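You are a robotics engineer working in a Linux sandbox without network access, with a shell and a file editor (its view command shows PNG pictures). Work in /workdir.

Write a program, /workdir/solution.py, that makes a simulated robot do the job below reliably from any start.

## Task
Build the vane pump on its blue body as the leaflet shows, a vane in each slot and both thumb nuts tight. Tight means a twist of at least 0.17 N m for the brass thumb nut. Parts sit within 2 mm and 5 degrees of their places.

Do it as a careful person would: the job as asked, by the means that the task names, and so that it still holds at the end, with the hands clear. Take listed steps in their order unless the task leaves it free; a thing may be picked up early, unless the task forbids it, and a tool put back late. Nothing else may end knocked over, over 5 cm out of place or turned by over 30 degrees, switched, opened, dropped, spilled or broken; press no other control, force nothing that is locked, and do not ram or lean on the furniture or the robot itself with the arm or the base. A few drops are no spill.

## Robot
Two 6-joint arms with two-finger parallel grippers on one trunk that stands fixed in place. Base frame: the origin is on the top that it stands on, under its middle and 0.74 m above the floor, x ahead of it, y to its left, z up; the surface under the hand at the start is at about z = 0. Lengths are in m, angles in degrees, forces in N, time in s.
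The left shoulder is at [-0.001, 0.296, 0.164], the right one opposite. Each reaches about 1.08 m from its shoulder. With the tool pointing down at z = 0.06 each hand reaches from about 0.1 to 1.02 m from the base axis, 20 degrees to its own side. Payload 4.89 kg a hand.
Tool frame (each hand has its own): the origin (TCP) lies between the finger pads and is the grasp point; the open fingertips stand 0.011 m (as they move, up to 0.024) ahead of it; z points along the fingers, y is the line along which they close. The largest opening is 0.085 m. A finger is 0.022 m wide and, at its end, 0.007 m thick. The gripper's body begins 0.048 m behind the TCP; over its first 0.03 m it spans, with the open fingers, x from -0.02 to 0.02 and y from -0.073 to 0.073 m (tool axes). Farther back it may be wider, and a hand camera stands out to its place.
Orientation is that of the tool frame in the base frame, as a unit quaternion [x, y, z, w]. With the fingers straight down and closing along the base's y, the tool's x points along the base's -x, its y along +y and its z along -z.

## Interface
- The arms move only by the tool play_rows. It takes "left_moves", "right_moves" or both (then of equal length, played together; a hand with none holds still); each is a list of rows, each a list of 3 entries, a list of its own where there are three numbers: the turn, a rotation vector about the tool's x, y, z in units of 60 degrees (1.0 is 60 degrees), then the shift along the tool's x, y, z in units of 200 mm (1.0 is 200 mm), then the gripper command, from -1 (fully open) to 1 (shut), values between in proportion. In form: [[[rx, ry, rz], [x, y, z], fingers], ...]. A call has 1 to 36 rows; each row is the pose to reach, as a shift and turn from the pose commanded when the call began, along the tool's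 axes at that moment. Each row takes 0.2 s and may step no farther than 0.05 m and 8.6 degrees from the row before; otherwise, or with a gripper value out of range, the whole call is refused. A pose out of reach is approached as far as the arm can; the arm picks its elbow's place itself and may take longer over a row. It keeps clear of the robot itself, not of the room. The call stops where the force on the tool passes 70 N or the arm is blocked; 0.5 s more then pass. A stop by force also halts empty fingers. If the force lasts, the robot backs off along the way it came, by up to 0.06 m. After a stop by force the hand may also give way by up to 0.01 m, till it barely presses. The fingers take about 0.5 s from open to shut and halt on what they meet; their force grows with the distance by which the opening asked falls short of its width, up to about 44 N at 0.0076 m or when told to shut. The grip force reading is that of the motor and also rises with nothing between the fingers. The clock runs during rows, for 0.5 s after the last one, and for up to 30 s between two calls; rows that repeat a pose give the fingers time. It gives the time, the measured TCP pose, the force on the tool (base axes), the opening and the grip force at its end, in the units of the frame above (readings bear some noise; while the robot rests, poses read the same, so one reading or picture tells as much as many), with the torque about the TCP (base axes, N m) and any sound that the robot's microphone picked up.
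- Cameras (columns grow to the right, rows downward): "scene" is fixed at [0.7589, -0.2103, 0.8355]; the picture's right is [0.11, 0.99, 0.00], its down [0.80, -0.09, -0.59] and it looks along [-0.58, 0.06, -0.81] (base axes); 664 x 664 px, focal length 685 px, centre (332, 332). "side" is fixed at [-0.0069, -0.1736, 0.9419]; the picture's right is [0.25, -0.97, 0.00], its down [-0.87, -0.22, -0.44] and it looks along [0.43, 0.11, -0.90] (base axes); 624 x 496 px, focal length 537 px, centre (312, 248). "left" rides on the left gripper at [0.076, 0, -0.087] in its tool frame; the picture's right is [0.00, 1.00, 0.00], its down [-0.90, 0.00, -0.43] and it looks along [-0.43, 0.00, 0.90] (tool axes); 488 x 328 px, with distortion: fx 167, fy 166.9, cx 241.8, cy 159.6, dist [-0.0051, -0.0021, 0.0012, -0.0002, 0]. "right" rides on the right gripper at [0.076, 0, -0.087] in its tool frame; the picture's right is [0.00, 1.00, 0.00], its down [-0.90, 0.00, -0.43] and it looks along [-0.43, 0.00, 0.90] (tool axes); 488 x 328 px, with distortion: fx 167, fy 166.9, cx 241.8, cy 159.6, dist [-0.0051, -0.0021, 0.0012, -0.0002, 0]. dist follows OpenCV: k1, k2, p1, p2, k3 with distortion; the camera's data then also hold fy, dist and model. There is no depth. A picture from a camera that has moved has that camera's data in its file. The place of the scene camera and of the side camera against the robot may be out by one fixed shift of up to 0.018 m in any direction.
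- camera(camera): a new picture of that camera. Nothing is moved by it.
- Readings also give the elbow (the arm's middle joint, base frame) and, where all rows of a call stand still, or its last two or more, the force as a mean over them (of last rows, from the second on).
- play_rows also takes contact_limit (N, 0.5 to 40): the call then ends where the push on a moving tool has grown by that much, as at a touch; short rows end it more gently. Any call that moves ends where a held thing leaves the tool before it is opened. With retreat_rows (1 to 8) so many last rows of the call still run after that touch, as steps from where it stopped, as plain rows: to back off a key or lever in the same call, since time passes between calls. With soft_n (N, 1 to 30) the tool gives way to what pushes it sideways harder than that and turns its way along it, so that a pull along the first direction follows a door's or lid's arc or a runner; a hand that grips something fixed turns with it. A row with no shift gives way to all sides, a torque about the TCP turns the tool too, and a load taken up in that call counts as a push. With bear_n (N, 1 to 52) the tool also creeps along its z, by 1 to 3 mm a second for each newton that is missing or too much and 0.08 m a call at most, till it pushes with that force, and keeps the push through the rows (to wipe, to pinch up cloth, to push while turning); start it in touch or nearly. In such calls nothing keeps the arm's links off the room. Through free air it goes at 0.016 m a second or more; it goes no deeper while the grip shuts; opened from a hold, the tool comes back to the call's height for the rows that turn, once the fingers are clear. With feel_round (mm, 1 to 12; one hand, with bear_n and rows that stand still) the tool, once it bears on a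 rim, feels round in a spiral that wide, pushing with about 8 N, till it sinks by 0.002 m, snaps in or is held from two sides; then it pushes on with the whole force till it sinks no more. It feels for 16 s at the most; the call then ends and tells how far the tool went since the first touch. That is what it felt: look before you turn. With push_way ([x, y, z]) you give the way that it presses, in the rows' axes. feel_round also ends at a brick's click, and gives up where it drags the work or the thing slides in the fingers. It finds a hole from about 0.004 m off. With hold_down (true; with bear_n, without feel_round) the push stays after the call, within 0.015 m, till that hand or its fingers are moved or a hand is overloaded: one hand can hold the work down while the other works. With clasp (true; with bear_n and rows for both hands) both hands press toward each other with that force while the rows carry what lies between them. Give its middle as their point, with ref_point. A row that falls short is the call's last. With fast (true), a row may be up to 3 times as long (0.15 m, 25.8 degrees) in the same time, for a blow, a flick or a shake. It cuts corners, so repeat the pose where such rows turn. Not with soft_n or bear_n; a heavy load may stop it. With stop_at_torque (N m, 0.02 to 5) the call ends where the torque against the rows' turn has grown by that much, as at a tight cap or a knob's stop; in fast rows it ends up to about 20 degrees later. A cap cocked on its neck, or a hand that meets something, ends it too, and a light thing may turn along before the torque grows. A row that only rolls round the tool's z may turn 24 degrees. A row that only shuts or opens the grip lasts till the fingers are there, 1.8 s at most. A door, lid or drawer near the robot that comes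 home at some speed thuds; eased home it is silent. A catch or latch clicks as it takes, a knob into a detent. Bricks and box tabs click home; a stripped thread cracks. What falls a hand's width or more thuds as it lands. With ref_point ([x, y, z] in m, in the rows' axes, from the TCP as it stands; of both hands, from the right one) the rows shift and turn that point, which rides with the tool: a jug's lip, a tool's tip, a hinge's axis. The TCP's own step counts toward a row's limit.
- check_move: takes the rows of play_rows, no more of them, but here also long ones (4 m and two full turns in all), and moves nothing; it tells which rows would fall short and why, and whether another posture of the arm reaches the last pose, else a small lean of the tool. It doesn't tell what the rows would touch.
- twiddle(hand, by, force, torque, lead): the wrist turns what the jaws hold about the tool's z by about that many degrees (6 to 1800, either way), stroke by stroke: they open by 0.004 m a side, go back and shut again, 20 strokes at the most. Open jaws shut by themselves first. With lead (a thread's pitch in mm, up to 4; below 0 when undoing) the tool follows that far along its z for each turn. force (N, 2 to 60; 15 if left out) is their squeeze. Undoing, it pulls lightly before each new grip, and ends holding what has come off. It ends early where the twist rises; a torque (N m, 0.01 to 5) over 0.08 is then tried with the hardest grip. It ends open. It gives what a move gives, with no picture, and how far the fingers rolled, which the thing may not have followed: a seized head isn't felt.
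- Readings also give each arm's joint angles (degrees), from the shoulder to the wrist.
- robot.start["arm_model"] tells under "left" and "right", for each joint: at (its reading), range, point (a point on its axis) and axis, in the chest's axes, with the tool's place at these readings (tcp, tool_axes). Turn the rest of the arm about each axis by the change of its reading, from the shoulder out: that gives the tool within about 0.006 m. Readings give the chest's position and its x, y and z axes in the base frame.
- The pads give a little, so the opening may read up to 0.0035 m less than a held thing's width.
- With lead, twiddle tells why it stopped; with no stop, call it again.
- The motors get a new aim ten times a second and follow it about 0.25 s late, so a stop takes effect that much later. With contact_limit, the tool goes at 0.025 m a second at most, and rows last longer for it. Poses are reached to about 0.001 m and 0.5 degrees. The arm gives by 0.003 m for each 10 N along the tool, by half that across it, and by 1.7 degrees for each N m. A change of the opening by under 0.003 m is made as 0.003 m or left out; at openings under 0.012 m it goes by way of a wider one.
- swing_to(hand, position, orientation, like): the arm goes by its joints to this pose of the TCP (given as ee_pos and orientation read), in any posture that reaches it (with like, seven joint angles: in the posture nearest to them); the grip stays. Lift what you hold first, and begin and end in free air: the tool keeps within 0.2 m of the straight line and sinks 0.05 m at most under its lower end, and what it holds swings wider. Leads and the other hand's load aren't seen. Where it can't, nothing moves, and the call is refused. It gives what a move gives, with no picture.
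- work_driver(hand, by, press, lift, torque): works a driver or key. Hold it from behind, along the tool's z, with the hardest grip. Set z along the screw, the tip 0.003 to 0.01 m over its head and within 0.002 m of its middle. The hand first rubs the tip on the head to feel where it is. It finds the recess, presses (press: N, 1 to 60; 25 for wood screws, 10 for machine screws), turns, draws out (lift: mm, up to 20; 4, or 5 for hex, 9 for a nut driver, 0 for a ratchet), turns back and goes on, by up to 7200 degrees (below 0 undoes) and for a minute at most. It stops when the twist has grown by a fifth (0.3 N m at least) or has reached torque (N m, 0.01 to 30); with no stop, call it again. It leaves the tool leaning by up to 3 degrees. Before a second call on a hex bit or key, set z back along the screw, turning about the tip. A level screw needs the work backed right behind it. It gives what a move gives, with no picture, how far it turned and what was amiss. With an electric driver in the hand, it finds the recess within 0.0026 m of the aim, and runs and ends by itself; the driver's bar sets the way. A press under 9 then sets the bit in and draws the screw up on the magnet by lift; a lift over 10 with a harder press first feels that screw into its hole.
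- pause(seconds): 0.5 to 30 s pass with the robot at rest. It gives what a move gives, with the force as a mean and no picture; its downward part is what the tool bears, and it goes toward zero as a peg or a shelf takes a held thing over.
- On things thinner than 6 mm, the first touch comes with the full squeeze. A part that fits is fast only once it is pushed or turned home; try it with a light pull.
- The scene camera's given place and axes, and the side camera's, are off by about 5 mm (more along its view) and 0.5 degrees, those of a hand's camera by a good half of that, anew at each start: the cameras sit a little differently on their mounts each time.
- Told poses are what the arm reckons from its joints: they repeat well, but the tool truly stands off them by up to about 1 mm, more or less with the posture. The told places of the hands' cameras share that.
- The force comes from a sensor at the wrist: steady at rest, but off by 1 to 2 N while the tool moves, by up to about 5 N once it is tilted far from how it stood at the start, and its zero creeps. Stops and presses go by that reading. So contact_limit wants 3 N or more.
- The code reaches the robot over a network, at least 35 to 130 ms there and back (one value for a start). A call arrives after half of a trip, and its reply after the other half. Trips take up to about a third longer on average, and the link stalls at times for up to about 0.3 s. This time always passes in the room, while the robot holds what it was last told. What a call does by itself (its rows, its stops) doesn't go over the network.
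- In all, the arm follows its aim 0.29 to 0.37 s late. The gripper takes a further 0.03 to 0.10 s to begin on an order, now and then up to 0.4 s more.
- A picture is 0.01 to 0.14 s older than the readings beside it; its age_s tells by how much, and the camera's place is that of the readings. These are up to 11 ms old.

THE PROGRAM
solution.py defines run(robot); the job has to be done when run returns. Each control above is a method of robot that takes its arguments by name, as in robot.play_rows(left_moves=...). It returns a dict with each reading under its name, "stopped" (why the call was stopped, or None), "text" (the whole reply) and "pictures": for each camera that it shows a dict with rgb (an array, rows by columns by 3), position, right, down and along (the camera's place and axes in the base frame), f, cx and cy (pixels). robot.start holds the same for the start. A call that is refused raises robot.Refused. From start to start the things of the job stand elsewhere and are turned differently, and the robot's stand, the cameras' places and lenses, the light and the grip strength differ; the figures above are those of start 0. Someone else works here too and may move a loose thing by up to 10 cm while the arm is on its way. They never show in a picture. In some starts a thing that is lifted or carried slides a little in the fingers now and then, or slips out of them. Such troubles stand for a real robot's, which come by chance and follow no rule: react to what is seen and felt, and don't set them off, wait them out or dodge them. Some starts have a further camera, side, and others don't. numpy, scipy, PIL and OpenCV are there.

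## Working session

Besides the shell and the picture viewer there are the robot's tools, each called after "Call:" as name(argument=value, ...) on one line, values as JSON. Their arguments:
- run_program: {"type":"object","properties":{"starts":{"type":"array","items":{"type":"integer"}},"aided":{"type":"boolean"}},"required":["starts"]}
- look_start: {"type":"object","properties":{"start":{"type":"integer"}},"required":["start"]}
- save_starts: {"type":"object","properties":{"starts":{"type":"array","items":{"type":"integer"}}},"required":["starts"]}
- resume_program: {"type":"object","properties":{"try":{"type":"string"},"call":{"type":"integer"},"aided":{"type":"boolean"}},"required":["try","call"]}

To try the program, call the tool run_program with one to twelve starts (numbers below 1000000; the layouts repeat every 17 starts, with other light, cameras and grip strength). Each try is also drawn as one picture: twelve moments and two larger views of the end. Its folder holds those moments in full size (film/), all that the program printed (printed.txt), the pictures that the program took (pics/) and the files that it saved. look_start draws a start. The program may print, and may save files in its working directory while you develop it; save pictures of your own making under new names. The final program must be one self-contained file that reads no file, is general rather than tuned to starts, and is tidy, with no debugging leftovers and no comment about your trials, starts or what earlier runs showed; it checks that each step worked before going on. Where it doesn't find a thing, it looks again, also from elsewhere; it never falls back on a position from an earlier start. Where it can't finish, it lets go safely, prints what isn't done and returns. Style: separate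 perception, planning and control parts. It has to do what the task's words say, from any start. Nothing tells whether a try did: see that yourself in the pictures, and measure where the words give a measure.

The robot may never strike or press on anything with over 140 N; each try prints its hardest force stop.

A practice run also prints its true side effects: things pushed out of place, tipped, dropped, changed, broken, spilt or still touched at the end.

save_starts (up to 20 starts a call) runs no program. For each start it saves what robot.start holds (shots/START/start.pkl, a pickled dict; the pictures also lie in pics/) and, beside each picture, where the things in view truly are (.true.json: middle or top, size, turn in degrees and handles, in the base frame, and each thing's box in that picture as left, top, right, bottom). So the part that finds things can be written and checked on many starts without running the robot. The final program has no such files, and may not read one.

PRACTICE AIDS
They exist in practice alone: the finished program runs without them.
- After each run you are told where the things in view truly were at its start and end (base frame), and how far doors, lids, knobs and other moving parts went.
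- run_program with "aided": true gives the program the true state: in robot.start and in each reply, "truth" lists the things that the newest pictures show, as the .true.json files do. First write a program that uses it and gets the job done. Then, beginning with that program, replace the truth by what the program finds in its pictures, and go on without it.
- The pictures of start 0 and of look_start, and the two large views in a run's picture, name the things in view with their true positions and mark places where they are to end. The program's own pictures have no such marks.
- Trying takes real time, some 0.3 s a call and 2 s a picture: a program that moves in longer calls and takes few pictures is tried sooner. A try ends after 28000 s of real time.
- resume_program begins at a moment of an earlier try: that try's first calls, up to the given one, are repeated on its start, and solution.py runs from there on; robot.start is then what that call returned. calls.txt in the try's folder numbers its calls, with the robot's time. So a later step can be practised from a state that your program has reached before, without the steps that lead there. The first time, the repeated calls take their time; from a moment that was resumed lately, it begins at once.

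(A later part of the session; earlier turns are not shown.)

View /tmp/m0.png

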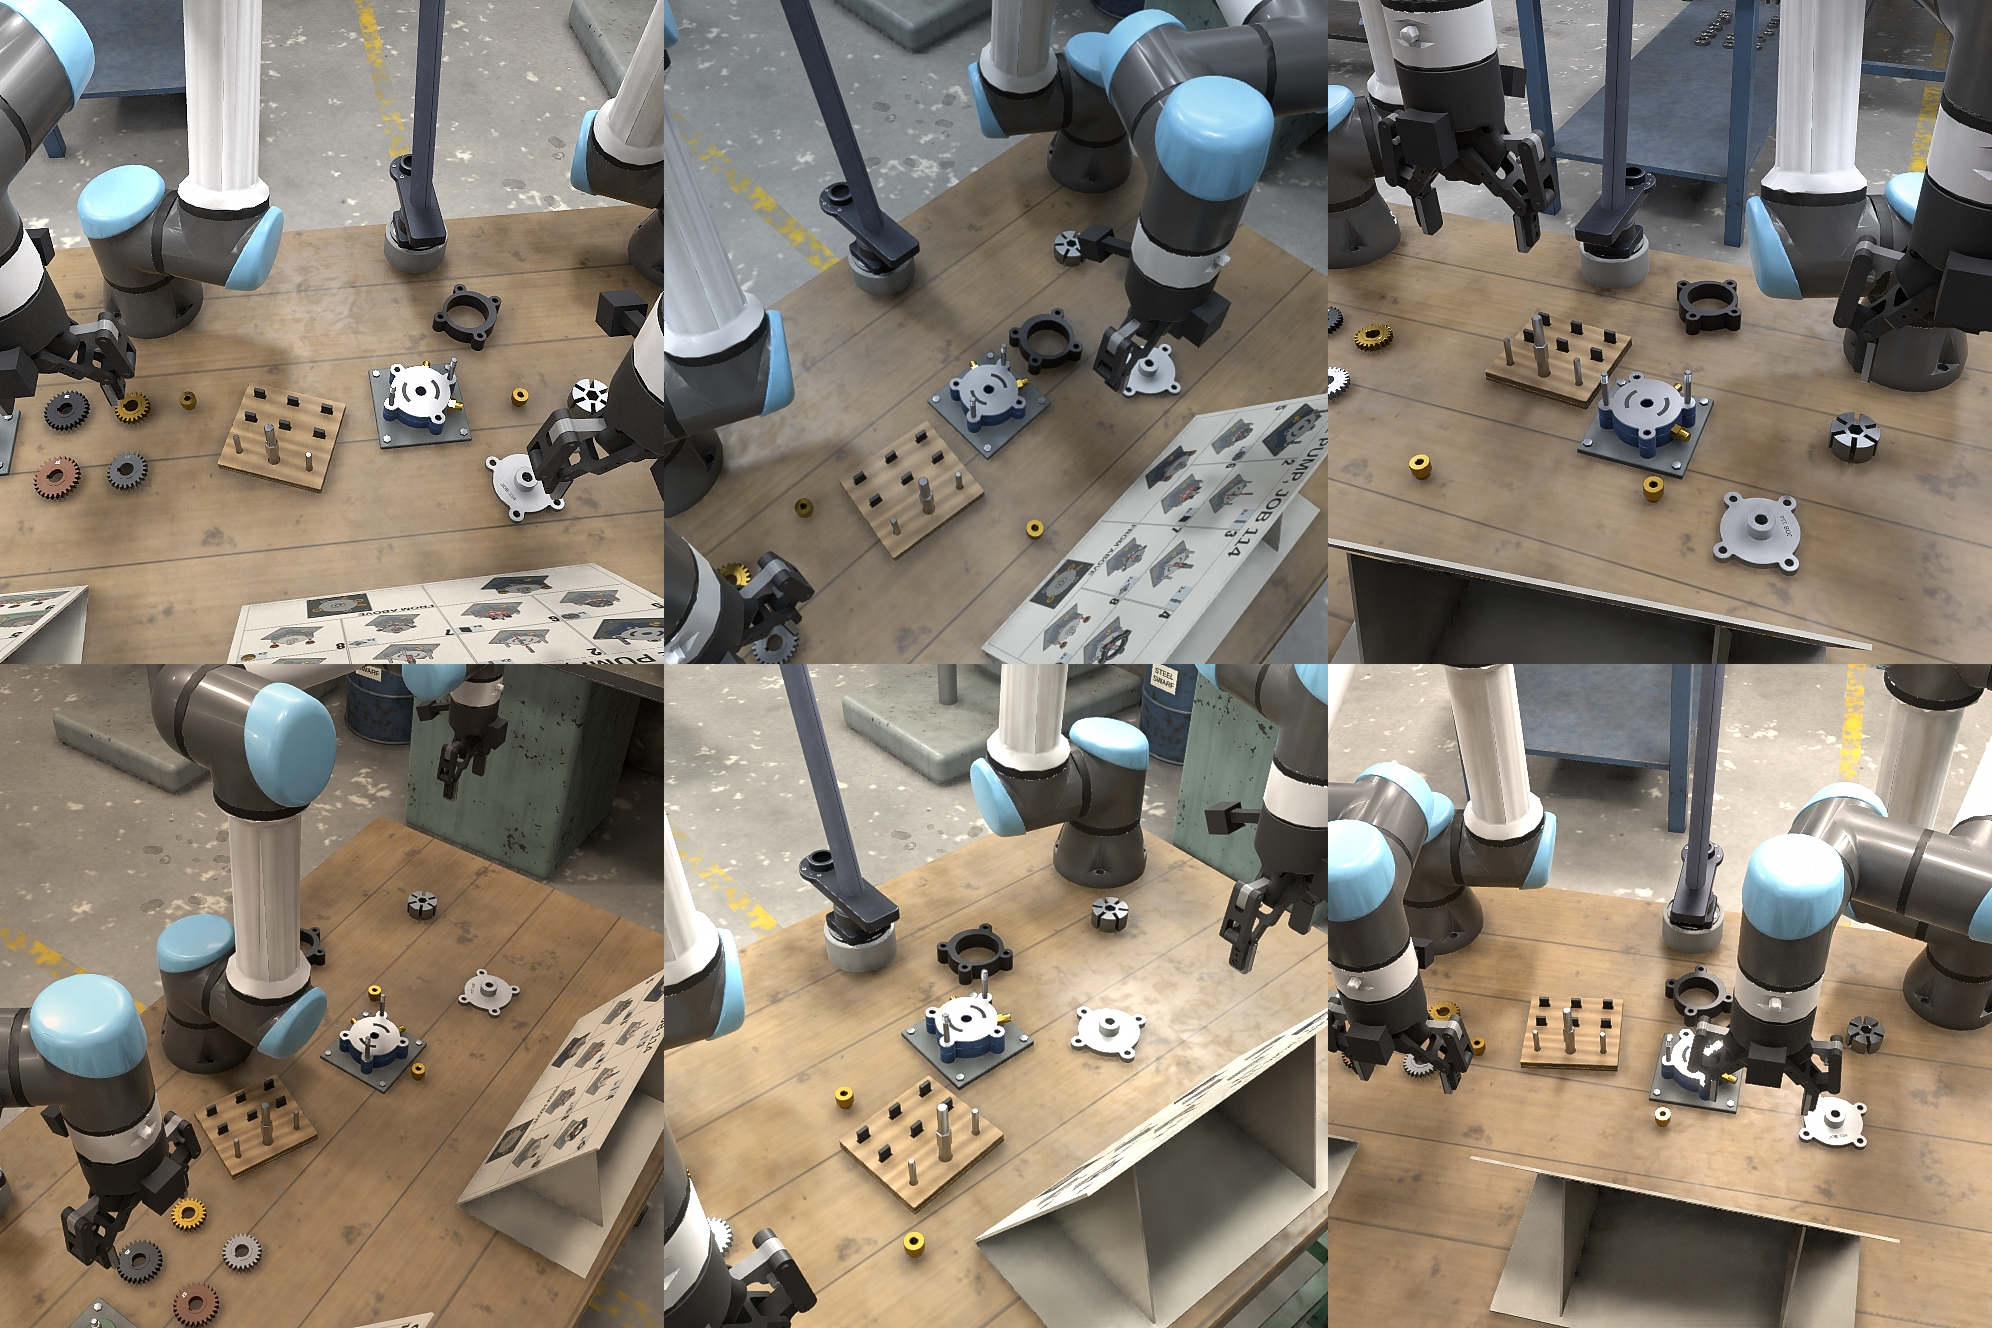

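View /tmp/m6.png

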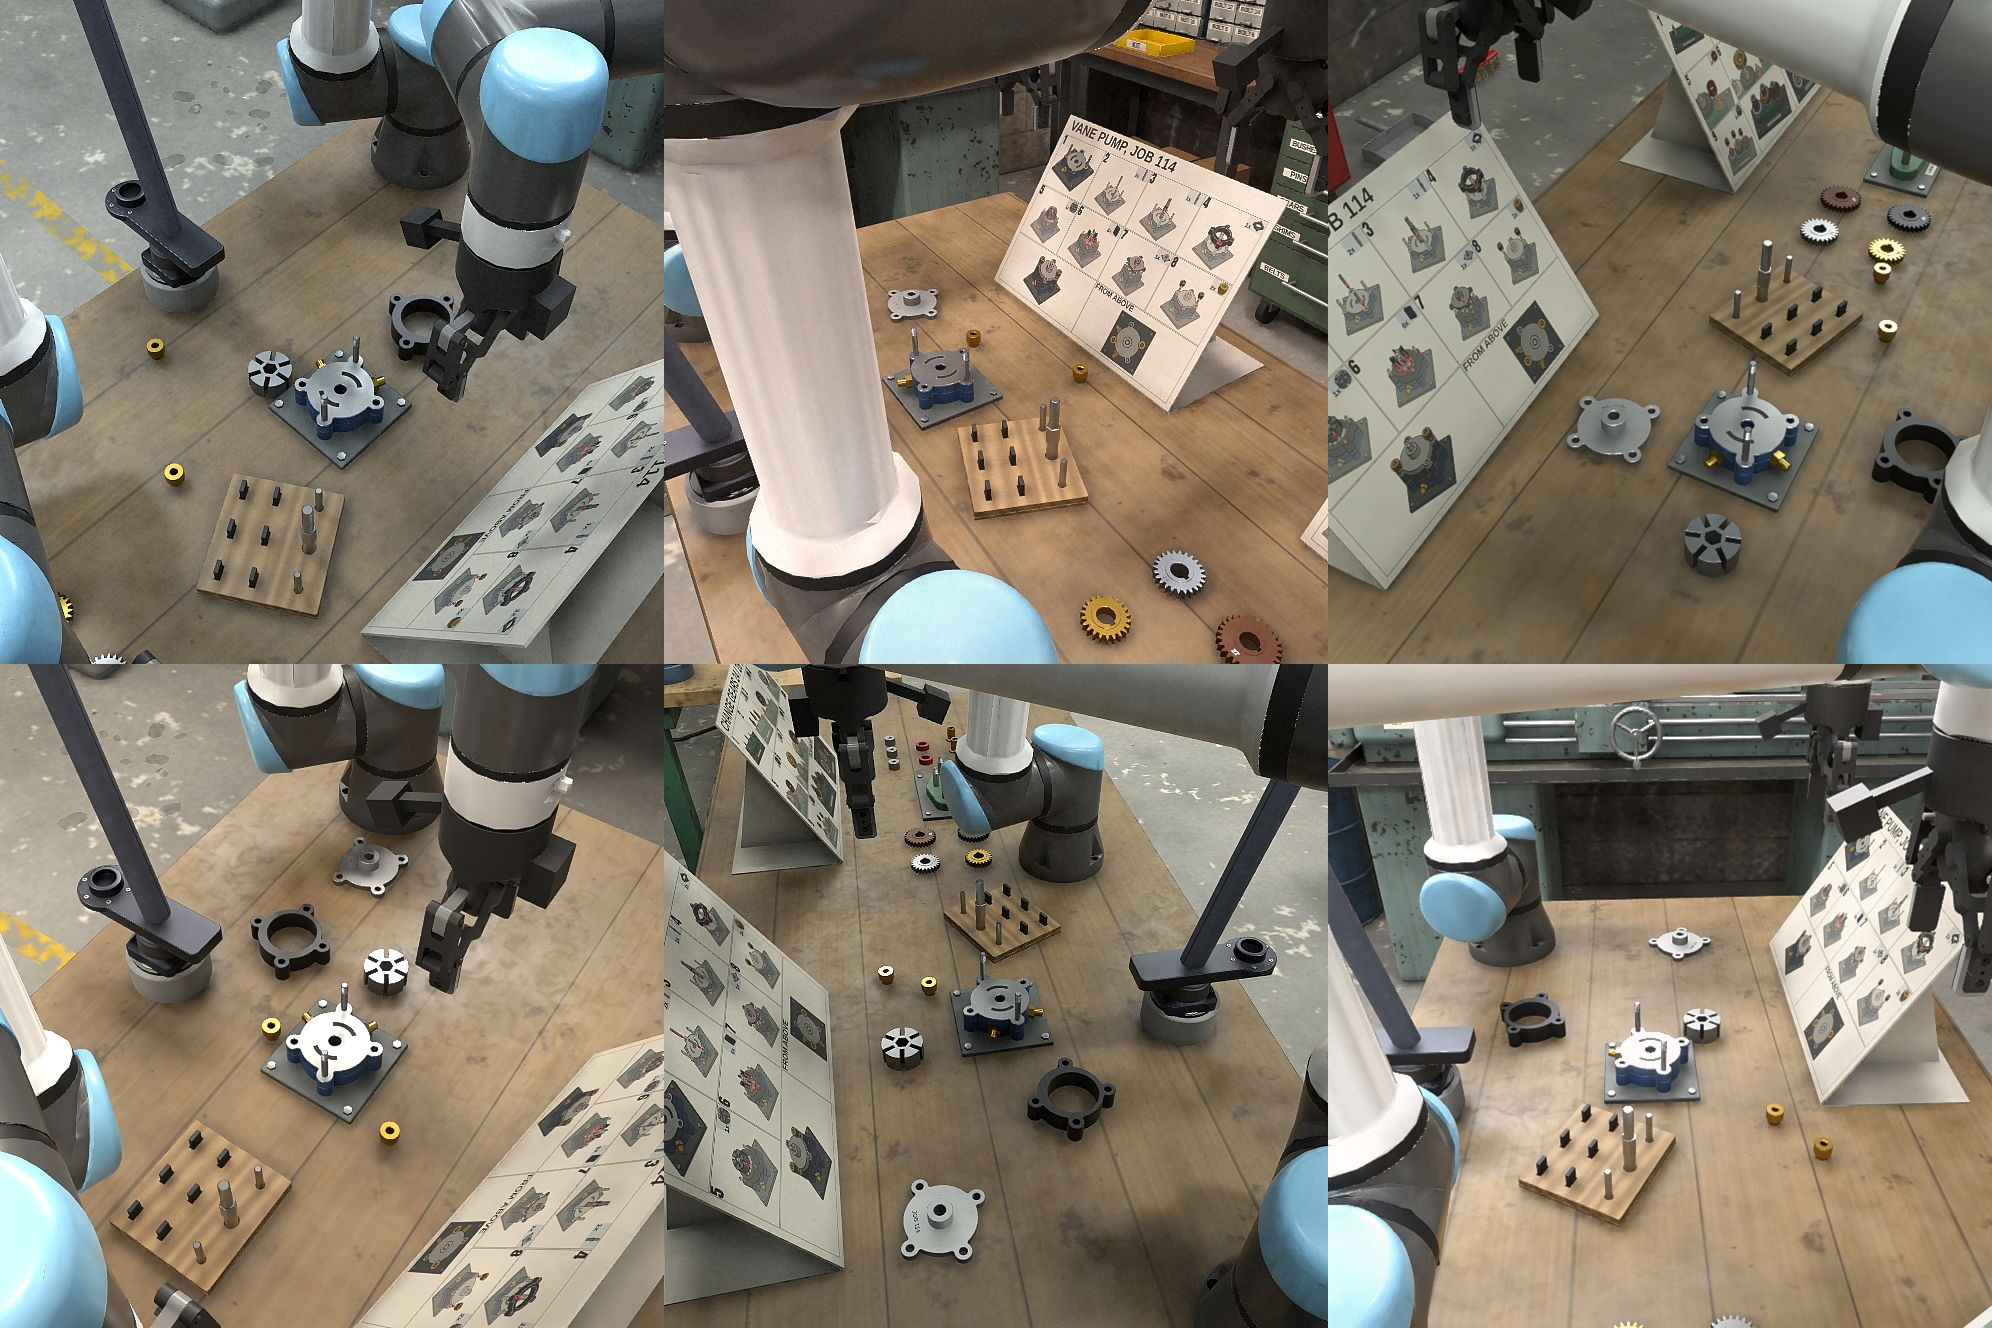

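View /tmp/m12.png

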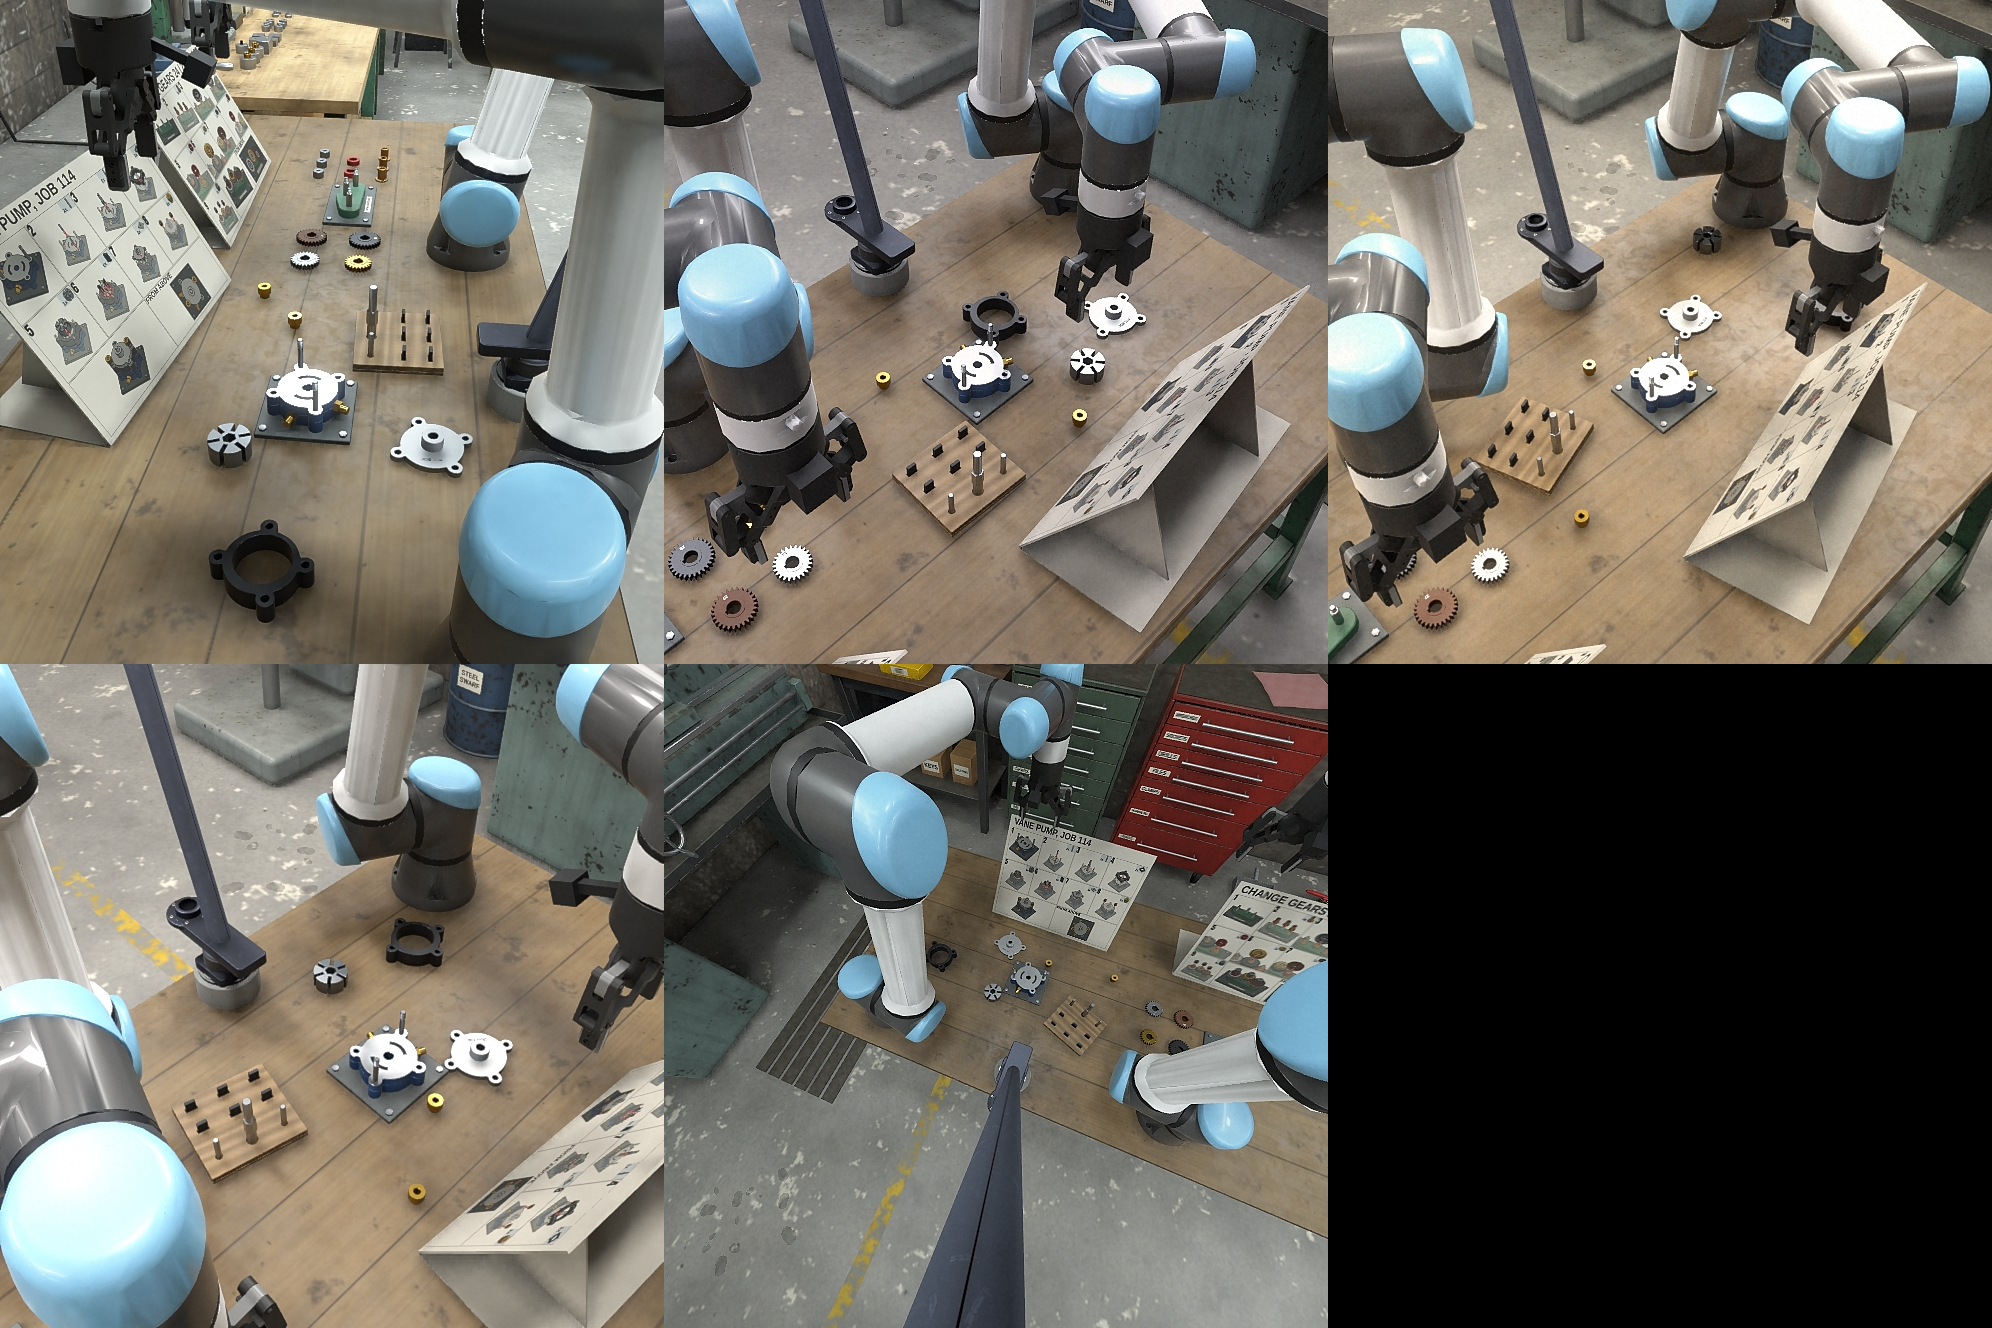

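```bash
cd /workdir; python3 - <<'E'
import json,pickle,glob
for i in range(17):
    T={}
    for f in glob.glob(f'shots/{i}/pics/*.true.json'):
        for t in json.load(open(f))['things']:
            T[(t['name'],tuple(t['centre']))]=t
    d=pickle.load(open(f'shots/{i}/start.pkl','rb'))
    print('--',i,d['left_ee_pos'],d['right_ee_pos'],d['chest position'],d['left_orientation'],d['right_orientation'], 'f',d['pictures']['left']['f'],d['pictures']['left']['rgb'].shape,d['pictures']['scene']['f'],d['pictures']['scene']['position'], d['pictures']['side']['position'])
    print('   ','; '.join(f"{k[0].split()[-1]} {k[1][0]},{k[1][1]},{k[1][2]} {t['yaw']:.0f}" for k,t in sorted(T.items()) if 'vane' != k[0].split()[-1] and 'dowel' not in k[0]), 'nv',sum(k[0]=='carbon vane' for k in T))
E
```

```text
-- 0 [0.5607, 0.0244, 0.347] [0.4301, -0.4142, 0.3257] [0.0001, 0.0, 0.1639] [0.0, 1.0, 0.001, 0.002] [0.0, 1.0, 0.0, 0.001] f 167.0 (328, 488, 3) 685.1 [ 0.7589 -0.2103  0.8355] [-0.0069 -0.1736  0.9419]
    ring 0.153,0.052,0.013 166; nut 0.256,-0.362,0.011 -28; nut 0.299,0.094,0.011 -134; gear 0.35,-0.44,0.006 -91; shaft 0.357,-0.248,0.053 -111; cover 0.419,0.072,0.013 28; rotor 0.313,0.189,0.013 164; leaflet 0.628,-0.084,0.133 -89 nv 6
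-- 1 [0.4744, 0.0008, 0.2852] [0.4472, -0.4505, 0.3131] [-0.0001, -0.0002, 0.1638] [0.001, 1.0, 0.0, 0.001] [0.0, 1.0, 0.0, -0.001] f 167.0 (328, 488, 3) 723.4 [ 0.6513 -0.3793  0.9   ] [ 0.0362 -0.3662  1.0053]
    ring 0.28,0.082,0.013 -87; nut 0.243,-0.322,0.011 -144; nut 0.464,-0.133,0.011 158; gear 0.35,-0.44,0.006 -91; shaft 0.353,-0.209,0.053 -96; cover 0.413,0.153,0.013 -105; rotor 0.181,0.24,0.013 112; leaflet 0.607,-0.061,0.133 -88 nv 6
-- 2 [0.4477, 0.4272, 0.2932] [0.3865, 0.0412, 0.3017] [-0.0, -0.0001, 0.164] [0.0, 1.0, 0.001, 0.001] [0.0, 1.0, 0.0, 0.0] f 167.0 (328, 488, 3) 776.5 [0.8765 0.3814 0.6554] [-0.1211  0.0824  1.3163]
    ring 0.057,0.161,0.013 45; nut 0.383,0.195,0.011 -46; nut 0.434,-0.053,0.011 -8; shaft 0.256,0.008,0.053 -94; cover 0.395,0.309,0.013 -149; rotor 0.243,0.382,0.013 -116; holder 0.216,0.011,0.007 -94; leaflet 0.61,0.197,0.133 -84 nv 6
-- 3 [0.2082, 0.9202, 0.2808] [0.3885, 0.0054, 0.3428] [0.0001, -0.0, 0.1639] [0.001, 1.0, 0.0, 0.0] [0.001, 1.0, 0.0, 0.0] f 167.0 (328, 488, 3) 912.2 [ 0.7896 -0.2553  1.1217] [-0.3088  1.6238  0.4478]
    ring 0.05,0.663,0.013 64; nut 0.224,0.653,0.011 -42; nut 0.374,0.554,0.011 -36; gear 0.35,0.07,0.006 -88; leaflet 0.589,-0.085,0.133 -90; shaft 0.269,0.314,0.053 -113; cover 0.376,0.775,0.013 -67; rotor 0.167,0.891,0.013 115 nv 6
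-- 4 [0.539, 0.1567, 0.279] [0.6137, -0.4681, 0.323] [0.0001, 0.0001, 0.1638] [0.0, 1.0, 0.0, 0.001] [0.0, 1.0, 0.0, 0.0] f 167.0 (328, 488, 3) 884.4 [ 0.8815 -0.4714  0.8428] [-0.1001 -0.0464  1.1044]
    ring 0.126,0.113,0.013 -77; nut 0.231,-0.175,0.011 26; nut 0.447,-0.227,0.011 127; leaflet 0.539,-0.635,0.133 -90; shaft 0.378,-0.134,0.053 -84; cover 0.352,0.152,0.013 -124; rotor 0.182,0.321,0.013 159; leaflet 0.579,0.035,0.133 -91 nv 6
-- 5 [0.5427, 0.1417, 0.3024] [0.5709, -0.2226, 0.2834] [0.0001, -0.0, 0.164] [0.0, 1.0, 0.0, 0.0] [0.002, 1.0, 0.0, -0.001] f 167.0 (328, 488, 3) 912.2 [1.1017 0.128  1.0472] [-0.0562 -0.065   0.9939]
    ring 0.153,0.033,0.013 -119; nut 0.311,-0.268,0.011 -124; nut 0.384,0.019,0.011 -103; gear 0.35,-0.34,0.006 -91; shaft 0.294,-0.134,0.053 -82; cover 0.34,0.249,0.013 109; rotor 0.182,0.287,0.013 -169; leaflet 0.596,0.079,0.133 -92 nv 6
-- 6 [0.4745, -0.0095, 0.292] [0.5126, -0.4493, 0.2965] [0.0001, -0.0001, 0.164] [0.0, 1.0, 0.0, 0.0] [0.002, 1.0, 0.0, -0.001] f 167.0 (328, 488, 3) 900.3 [ 0.6996 -0.4332  0.916 ] [ 0.0476 -0.013   1.1311]
    ring 0.284,0.167,0.013 -21; nut 0.069,-0.099,0.011 85; nut 0.224,-0.197,0.011 51; leaflet 0.589,-0.635,0.133 -90; shaft 0.396,-0.154,0.053 -58; cover 0.267,0.341,0.013 76; rotor 0.201,-0.026,0.013 66; leaflet 0.588,0.031,0.133 -89 nv 6
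-- 7 [0.5513, 0.2545, 0.2858] [0.5136, -0.2255, 0.3654] [0.0, -0.0001, 0.164] [0.0, 1.0, 0.0, 0.0] [0.0, 1.0, 0.0, 0.0] f 167.0 (328, 488, 3) 691.6 [-0.0452 -0.6341  0.6094] [ 0.0416 -0.0203  1.0224]
    ring 0.148,0.051,0.013 -179; nut 0.382,0.126,0.011 -14; nut 0.465,-0.028,0.011 -91; gear 0.35,-0.34,0.006 -91; shaft 0.335,-0.141,0.053 -111; cover 0.355,0.273,0.013 -94; rotor 0.187,0.261,0.013 -30; leaflet 0.609,0.064,0.133 -89 nv 6
-- 8 [0.5279, 0.1895, 0.3775] [0.5527, -0.2245, 0.3367] [-0.0, -0.0001, 0.1639] [0.001, 1.0, 0.0, 0.0] [0.0, 1.0, 0.0, 0.0] f 167.0 (328, 488, 3) 888.0 [0.0946 0.7337 0.7424] [0.004  0.0179 1.0139]
    ring 0.119,0.087,0.013 105; nut 0.207,-0.082,0.011 -86; nut 0.246,-0.185,0.011 -27; leaflet 0.589,-0.485,0.133 -90; shaft 0.364,-0.066,0.053 -108; cover 0.425,0.199,0.013 35; rotor 0.268,0.287,0.013 17; leaflet 0.622,0.26,0.133 -88 nv 6
-- 9 [0.3874, -0.0231, 0.3443] [0.4029, -0.4467, 0.3333] [0.0, 0.0001, 0.1641] [0.001, 1.0, 0.0, 0.001] [0.0, 1.0, 0.0, 0.0] f 167.0 (328, 488, 3) 908.7 [ 0.5556 -0.4683  0.9076] [-0.1066  0.1218  1.0249]
    ring 0.1,0.117,0.013 -12; nut 0.16,-0.008,0.011 -107; nut 0.346,-0.047,0.011 158; leaflet 0.539,-0.635,0.133 -90; shaft 0.266,-0.221,0.053 -91; cover 0.111,0.285,0.013 -63; rotor 0.226,0.138,0.013 -118; leaflet 0.551,-0.046,0.133 -98 nv 6
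-- 10 [0.3839, -0.0561, 0.3355] [0.3031, -0.7762, 0.3006] [0.0001, 0.0002, 0.164] [0.0, 1.0, 0.0, 0.0] [0.0, 1.0, 0.0, -0.001] f 167.0 (328, 488, 3) 718.3 [0.374  0.6412 0.7152] [-0.2121 -0.1425  1.1451]
    ring 0.18,0.117,0.013 64; nut 0.329,-0.116,0.011 126; nut 0.388,-0.151,0.011 -51; leaflet 0.539,-0.685,0.133 -90; shaft 0.235,-0.234,0.053 -64; cover 0.355,0.245,0.013 94; collar 0.255,-0.845,0.006 -50; rotor 0.377,-0.002,0.013 -155 nv 6
-- 11 [0.5242, 0.2018, 0.319] [0.4936, -0.2673, 0.3701] [-0.0, 0.0001, 0.164] [0.0, 1.0, 0.001, 0.001] [0.001, 1.0, 0.0, 0.0] f 167.0 (328, 488, 3) 725.9 [ 0.2733 -0.7073  0.6338] [0.0556 0.2239 1.0992]
    ring 0.119,0.168,0.013 132; nut 0.44,-0.049,0.011 157; nut 0.485,-0.11,0.011 158; gear 0.35,-0.34,0.006 -91; shaft 0.26,-0.129,0.053 -119; cover 0.352,0.403,0.013 62; rotor 0.367,0.142,0.013 -156; leaflet 0.603,0.184,0.133 -91 nv 6
-- 12 [0.4665, 0.0878, 0.3538] [0.4729, -0.3015, 0.3614] [-0.0001, -0.0, 0.164] [0.0, 1.0, 0.0, 0.0] [0.0, 1.0, 0.0, 0.0] f 167.0 (328, 488, 3) 739.7 [0.1801 0.8099 0.6631] [-1.0000e-04 -1.8750e-01  1.0451e+00]
    ring 0.3,0.321,0.013 160; nut 0.338,-0.141,0.011 41; nut 0.401,-0.222,0.011 -46; gear 0.35,-0.34,0.006 -91; gear 0.35,-0.43,0.006 -88; shaft 0.216,-0.108,0.053 -88; cover 0.126,0.11,0.013 -177; rotor 0.375,0.147,0.013 -158; leaflet 0.591,-0.065,0.133 -98 nv 6
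-- 13 [0.4749, -0.007, 0.2934] [0.524, -0.4898, 0.3729] [0.0001, -0.0001, 0.1641] [0.0, 1.0, 0.001, 0.0] [0.0, 1.0, 0.0, 0.0] f 167.0 (328, 488, 3) 912.2 [ 0.9592 -0.683   1.0959] [-5.0000e-04  7.6400e-02  1.0425e+00]
    ring 0.219,0.064,0.013 7; nut 0.195,-0.155,0.011 -24; nut 0.456,0.006,0.011 34; shaft 0.442,-0.192,0.053 -92; cover 0.345,0.212,0.013 88; rotor 0.396,0.091,0.013 159; holder 0.402,-0.19,0.007 -92; leaflet 0.609,0.01,0.133 -83 nv 6
-- 14 [0.561, -0.0307, 0.3428] [0.5104, -0.5667, 0.3711] [0.0001, -0.0001, 0.164] [0.001, 1.0, 0.0, 0.0] [0.0, 1.0, 0.0, 0.0] f 167.0 (328, 488, 3) 912.2 [ 0.9774 -0.7174  1.1404] [-0.0708 -1.3633  0.6317]
    ring 0.367,0.307,0.013 -48; nut 0.174,-0.104,0.011 20; nut 0.384,-0.302,0.011 -62; leaflet 0.589,-0.685,0.133 -90; shaft 0.268,-0.25,0.053 -70; cover 0.2,0.105,0.013 103; rotor 0.085,0.27,0.013 -143; leaflet 0.564,-0.012,0.133 -75 nv 6
-- 15 [0.5581, 0.0579, 0.349] [0.5443, -0.425, 0.3144] [-0.0001, 0.0001, 0.1642] [0.0, 1.0, 0.0, 0.0] [0.0, 1.0, 0.0, 0.0] f 167.0 (328, 488, 3) 767.6 [ 0.7126 -0.46    0.8909] [-0.3139 -0.1071  1.3933]
    ring 0.146,0.273,0.013 56; nut 0.377,0.057,0.011 -78; nut 0.45,-0.063,0.011 -67; leaflet 0.589,-0.585,0.133 -90; shaft 0.248,-0.159,0.053 -102; cover 0.365,0.167,0.013 -131; rotor 0.105,0.121,0.013 10; leaflet 0.61,0.088,0.133 -94 nv 6
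-- 16 [0.6306, 0.173, 0.2907] [0.5706, -0.337, 0.3761] [-0.0001, -0.0001, 0.1639] [0.001, 1.0, 0.0, 0.001] [0.0, 1.0, 0.0, 0.0] f 167.0 (328, 488, 3) 275.4 [-0.1007  0.0233  0.8181] [0.435  0.0448 1.4838]
    ring 0.266,0.352,0.013 103; nut 0.375,0.012,0.011 -134; nut 0.401,-0.199,0.011 21; gear 0.35,-0.34,0.006 -91; gear 0.35,-0.43,0.006 -88; leaflet 0.588,-0.585,0.133 -90; shaft 0.247,-0.141,0.053 -112; cover 0.4,0.155,0.013 -101; rotor 0.211,0.142,0.013 -134; leaflet 0.597,0.052,0.133 -91 nv 0
```

```bash
cd /workdir; python3 - <<'E'
import pickle,numpy as np
for i in range(17):
    d=pickle.load(open(f'shots/{i}/start.pkl','rb'))
    print(i,d['arm_model']['left']['point'][0],d['arm_model']['right']['point'][0],d['left_joint angles'],d['right_joint angles'], d['pictures']['left']['cx'],d['pictures']['left']['cy'],d['pictures']['left']['dist'],d['pictures']['side']['f'],d['pictures']['side']['rgb'].shape)
from PIL import Image
im=Image.open('shots/7/pics/000_scene.png').crop((320,100,640,420)).resize((1600,1600),Image.LANCZOS); im.save('/tmp/a.png')
ims=[Image.open(f'shots/{i}/pics/000_side.png') for i in range(17)]
W=Image.new('RGB',(624*3,496*3))
for j,k in enumerate([1,2,3,4,9,10,14,15,16]): W.paste(ims[k],((j%3)*624,(j//3)*496))
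W.save('/tmp/b.png')
E
```

```text
0 [0.06, 0.42, 0.0] [0.06, -0.42, 0.0] [26.2, 18.1, 0.0, 68.8, 87.0, 90.2, 26.3] [-20.3, -20.2, 0.0, 109.5, 89.4, 90.0, -20.3] 241.8 159.6 [-0.0051 -0.0021  0.0012 -0.0002  0.    ] 537.0 (496, 624, 3)
1 [0.06, 0.42, 0.0] [0.06, -0.42, 0.0] [32.2, 11.6, 0.0, 86.2, 97.9, 90.0, 32.1] [-24.6, -17.3, 0.0, 109.4, 92.0, 90.1, -24.6] 241.8 159.6 [-0.0051 -0.0021  0.0012 -0.0002  0.    ] 617.4 (496, 624, 3)
2 [0.06, 0.42, 0.0] [0.06, -0.42, 0.0] [-21.2, -17.4, 0.0, 112.4, 95.2, 90.0, -21.2] [41.0, 8.0, 0.0, 88.1, 96.1, 90.0, 41.0] 241.8 159.6 [-0.0051 -0.0021  0.0012 -0.0002  0.    ] 681.4 (496, 624, 3)
3 [0.06, 0.42, 0.0] [0.06, -0.42, 0.0] [-88.4, 2.4, 0.0, 97.2, 99.6, 90.0, -88.5] [37.9, 3.8, 0.0, 86.6, 90.5, 90.0, 37.9] 241.8 159.6 [-0.0051 -0.0021  0.0012 -0.0002  0.    ] 681.4 (496, 624, 3)
4 [0.06, 0.42, 0.0] [0.06, -0.42, 0.0] [14.6, 5.8, 0.0, 93.8, 99.8, 90.0, 14.6] [-18.9, 6.5, 0.0, 86.6, 93.1, 90.0, -18.9] 241.8 159.6 [-0.0051 -0.0021  0.0012 -0.0002  0.    ] 636.4 (496, 624, 3)
5 [0.06, 0.42, 0.0] [0.06, -0.42, 0.0] [16.0, 6.9, 0.0, 89.2, 96.0, 90.0, 16.0] [7.0, 6.0, 0.0, 93.0, 98.8, 90.0, 7.1] 241.8 159.6 [-0.0051 -0.0021  0.0012 -0.0002  0.    ] 495.8 (496, 624, 3)
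6 [0.06, 0.42, 0.0] [0.06, -0.42, 0.0] [33.1, 12.6, 0.0, 84.0, 96.6, 90.0, 33.0] [-20.9, -7.5, 0.0, 104.4, 96.7, 90.0, -20.7] 241.8 159.6 [-0.0051 -0.0021  0.0012 -0.0002  0.    ] 548.3 (496, 624, 3)
7 [0.06, 0.42, 0.0] [0.06, -0.42, 0.0] [3.6, 1.8, 0.0, 97.1, 98.9, 90.0, 3.6] [7.5, -2.2, 0.0, 89.5, 87.3, 90.0, 7.5] 241.8 159.6 [-0.0051 -0.0021  0.0012 -0.0002  0.    ] 517.4 (496, 624, 3)
8 [0.06, 0.42, 0.0] [0.06, -0.42, 0.0] [11.3, 1.8, 0.0, 83.7, 85.6, 90.0, 11.3] [7.0, 2.8, 0.0, 88.6, 91.4, 90.0, 7.0] 241.8 159.6 [-0.0051 -0.0021  0.0012 -0.0002  0.    ] 583.2 (496, 624, 3)
9 [0.06, 0.42, 0.0] [0.06, -0.42, 0.0] [39.5, 5.7, 0.0, 84.4, 90.2, 90.1, 39.5] [-27.4, -24.2, 0.0, 110.8, 86.5, 90.0, -27.3] 241.8 159.6 [-0.0051 -0.0021  0.0012 -0.0002  0.    ] 512.4 (496, 624, 3)
10 [0.06, 0.42, 0.0] [0.06, -0.42, 0.0] [42.3, 9.2, 0.0, 81.6, 90.9, 90.0, 42.3] [-73.7, -10.8, 0.0, 106.5, 95.6, 90.1, -73.7] 241.8 159.6 [-0.0051 -0.0021  0.0012 -0.0002  0.    ] 681.4 (496, 624, 3)
11 [0.06, 0.42, 0.0] [0.06, -0.42, 0.0] [10.0, 0.5, 0.0, 93.6, 94.2, 90.1, 10.0] [2.5, -6.9, 0.0, 93.1, 86.2, 90.0, 2.5] 241.8 159.6 [-0.0051 -0.0021  0.0012 -0.0002  0.    ] 561.0 (496, 624, 3)
12 [0.06, 0.42, 0.0] [0.06, -0.42, 0.0] [24.4, 2.1, 0.0, 86.8, 88.9, 90.0, 24.4] [-2.2, -11.3, 0.0, 98.0, 86.7, 90.0, -2.2] 241.8 159.6 [-0.0051 -0.0021  0.0012 -0.0002  0.    ] 471.3 (496, 624, 3)
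13 [0.06, 0.42, 0.0] [0.06, -0.42, 0.0] [32.9, 12.3, 0.0, 84.1, 96.3, 90.1, 32.9] [-25.2, -5.6, 0.0, 91.5, 85.9, 90.0, -25.2] 241.8 159.6 [-0.0051 -0.0021  0.0012 -0.0002  0.    ] 577.8 (496, 624, 3)
14 [0.06, 0.42, 0.0] [0.06, -0.42, 0.0] [30.5, 23.5, 0.0, 61.9, 85.4, 90.0, 30.5] [-34.5, -4.9, 0.0, 91.2, 86.2, 90.0, -34.5] 241.8 159.6 [-0.0051 -0.0021  0.0012 -0.0002  0.    ] 681.4 (496, 624, 3)
15 [0.06, 0.42, 0.0] [0.06, -0.42, 0.0] [23.4, 14.9, 0.0, 72.7, 87.6, 90.0, 23.4] [-16.7, -3.4, 0.0, 98.1, 94.6, 90.0, -16.6] 241.8 159.6 [-0.0051 -0.0021  0.0012 -0.0002  0.    ] 681.4 (496, 624, 3)
16 [0.06, 0.42, 0.0] [0.06, -0.42, 0.0] [10.9, 15.9, 0.0, 79.9, 95.9, 90.0, 10.9] [-5.8, 1.2, 0.0, 84.5, 85.7, 90.0, -5.7] 241.8 159.6 [-0.0051 -0.0021  0.0012 -0.0002  0.    ] 681.4 (496, 624, 3)
```

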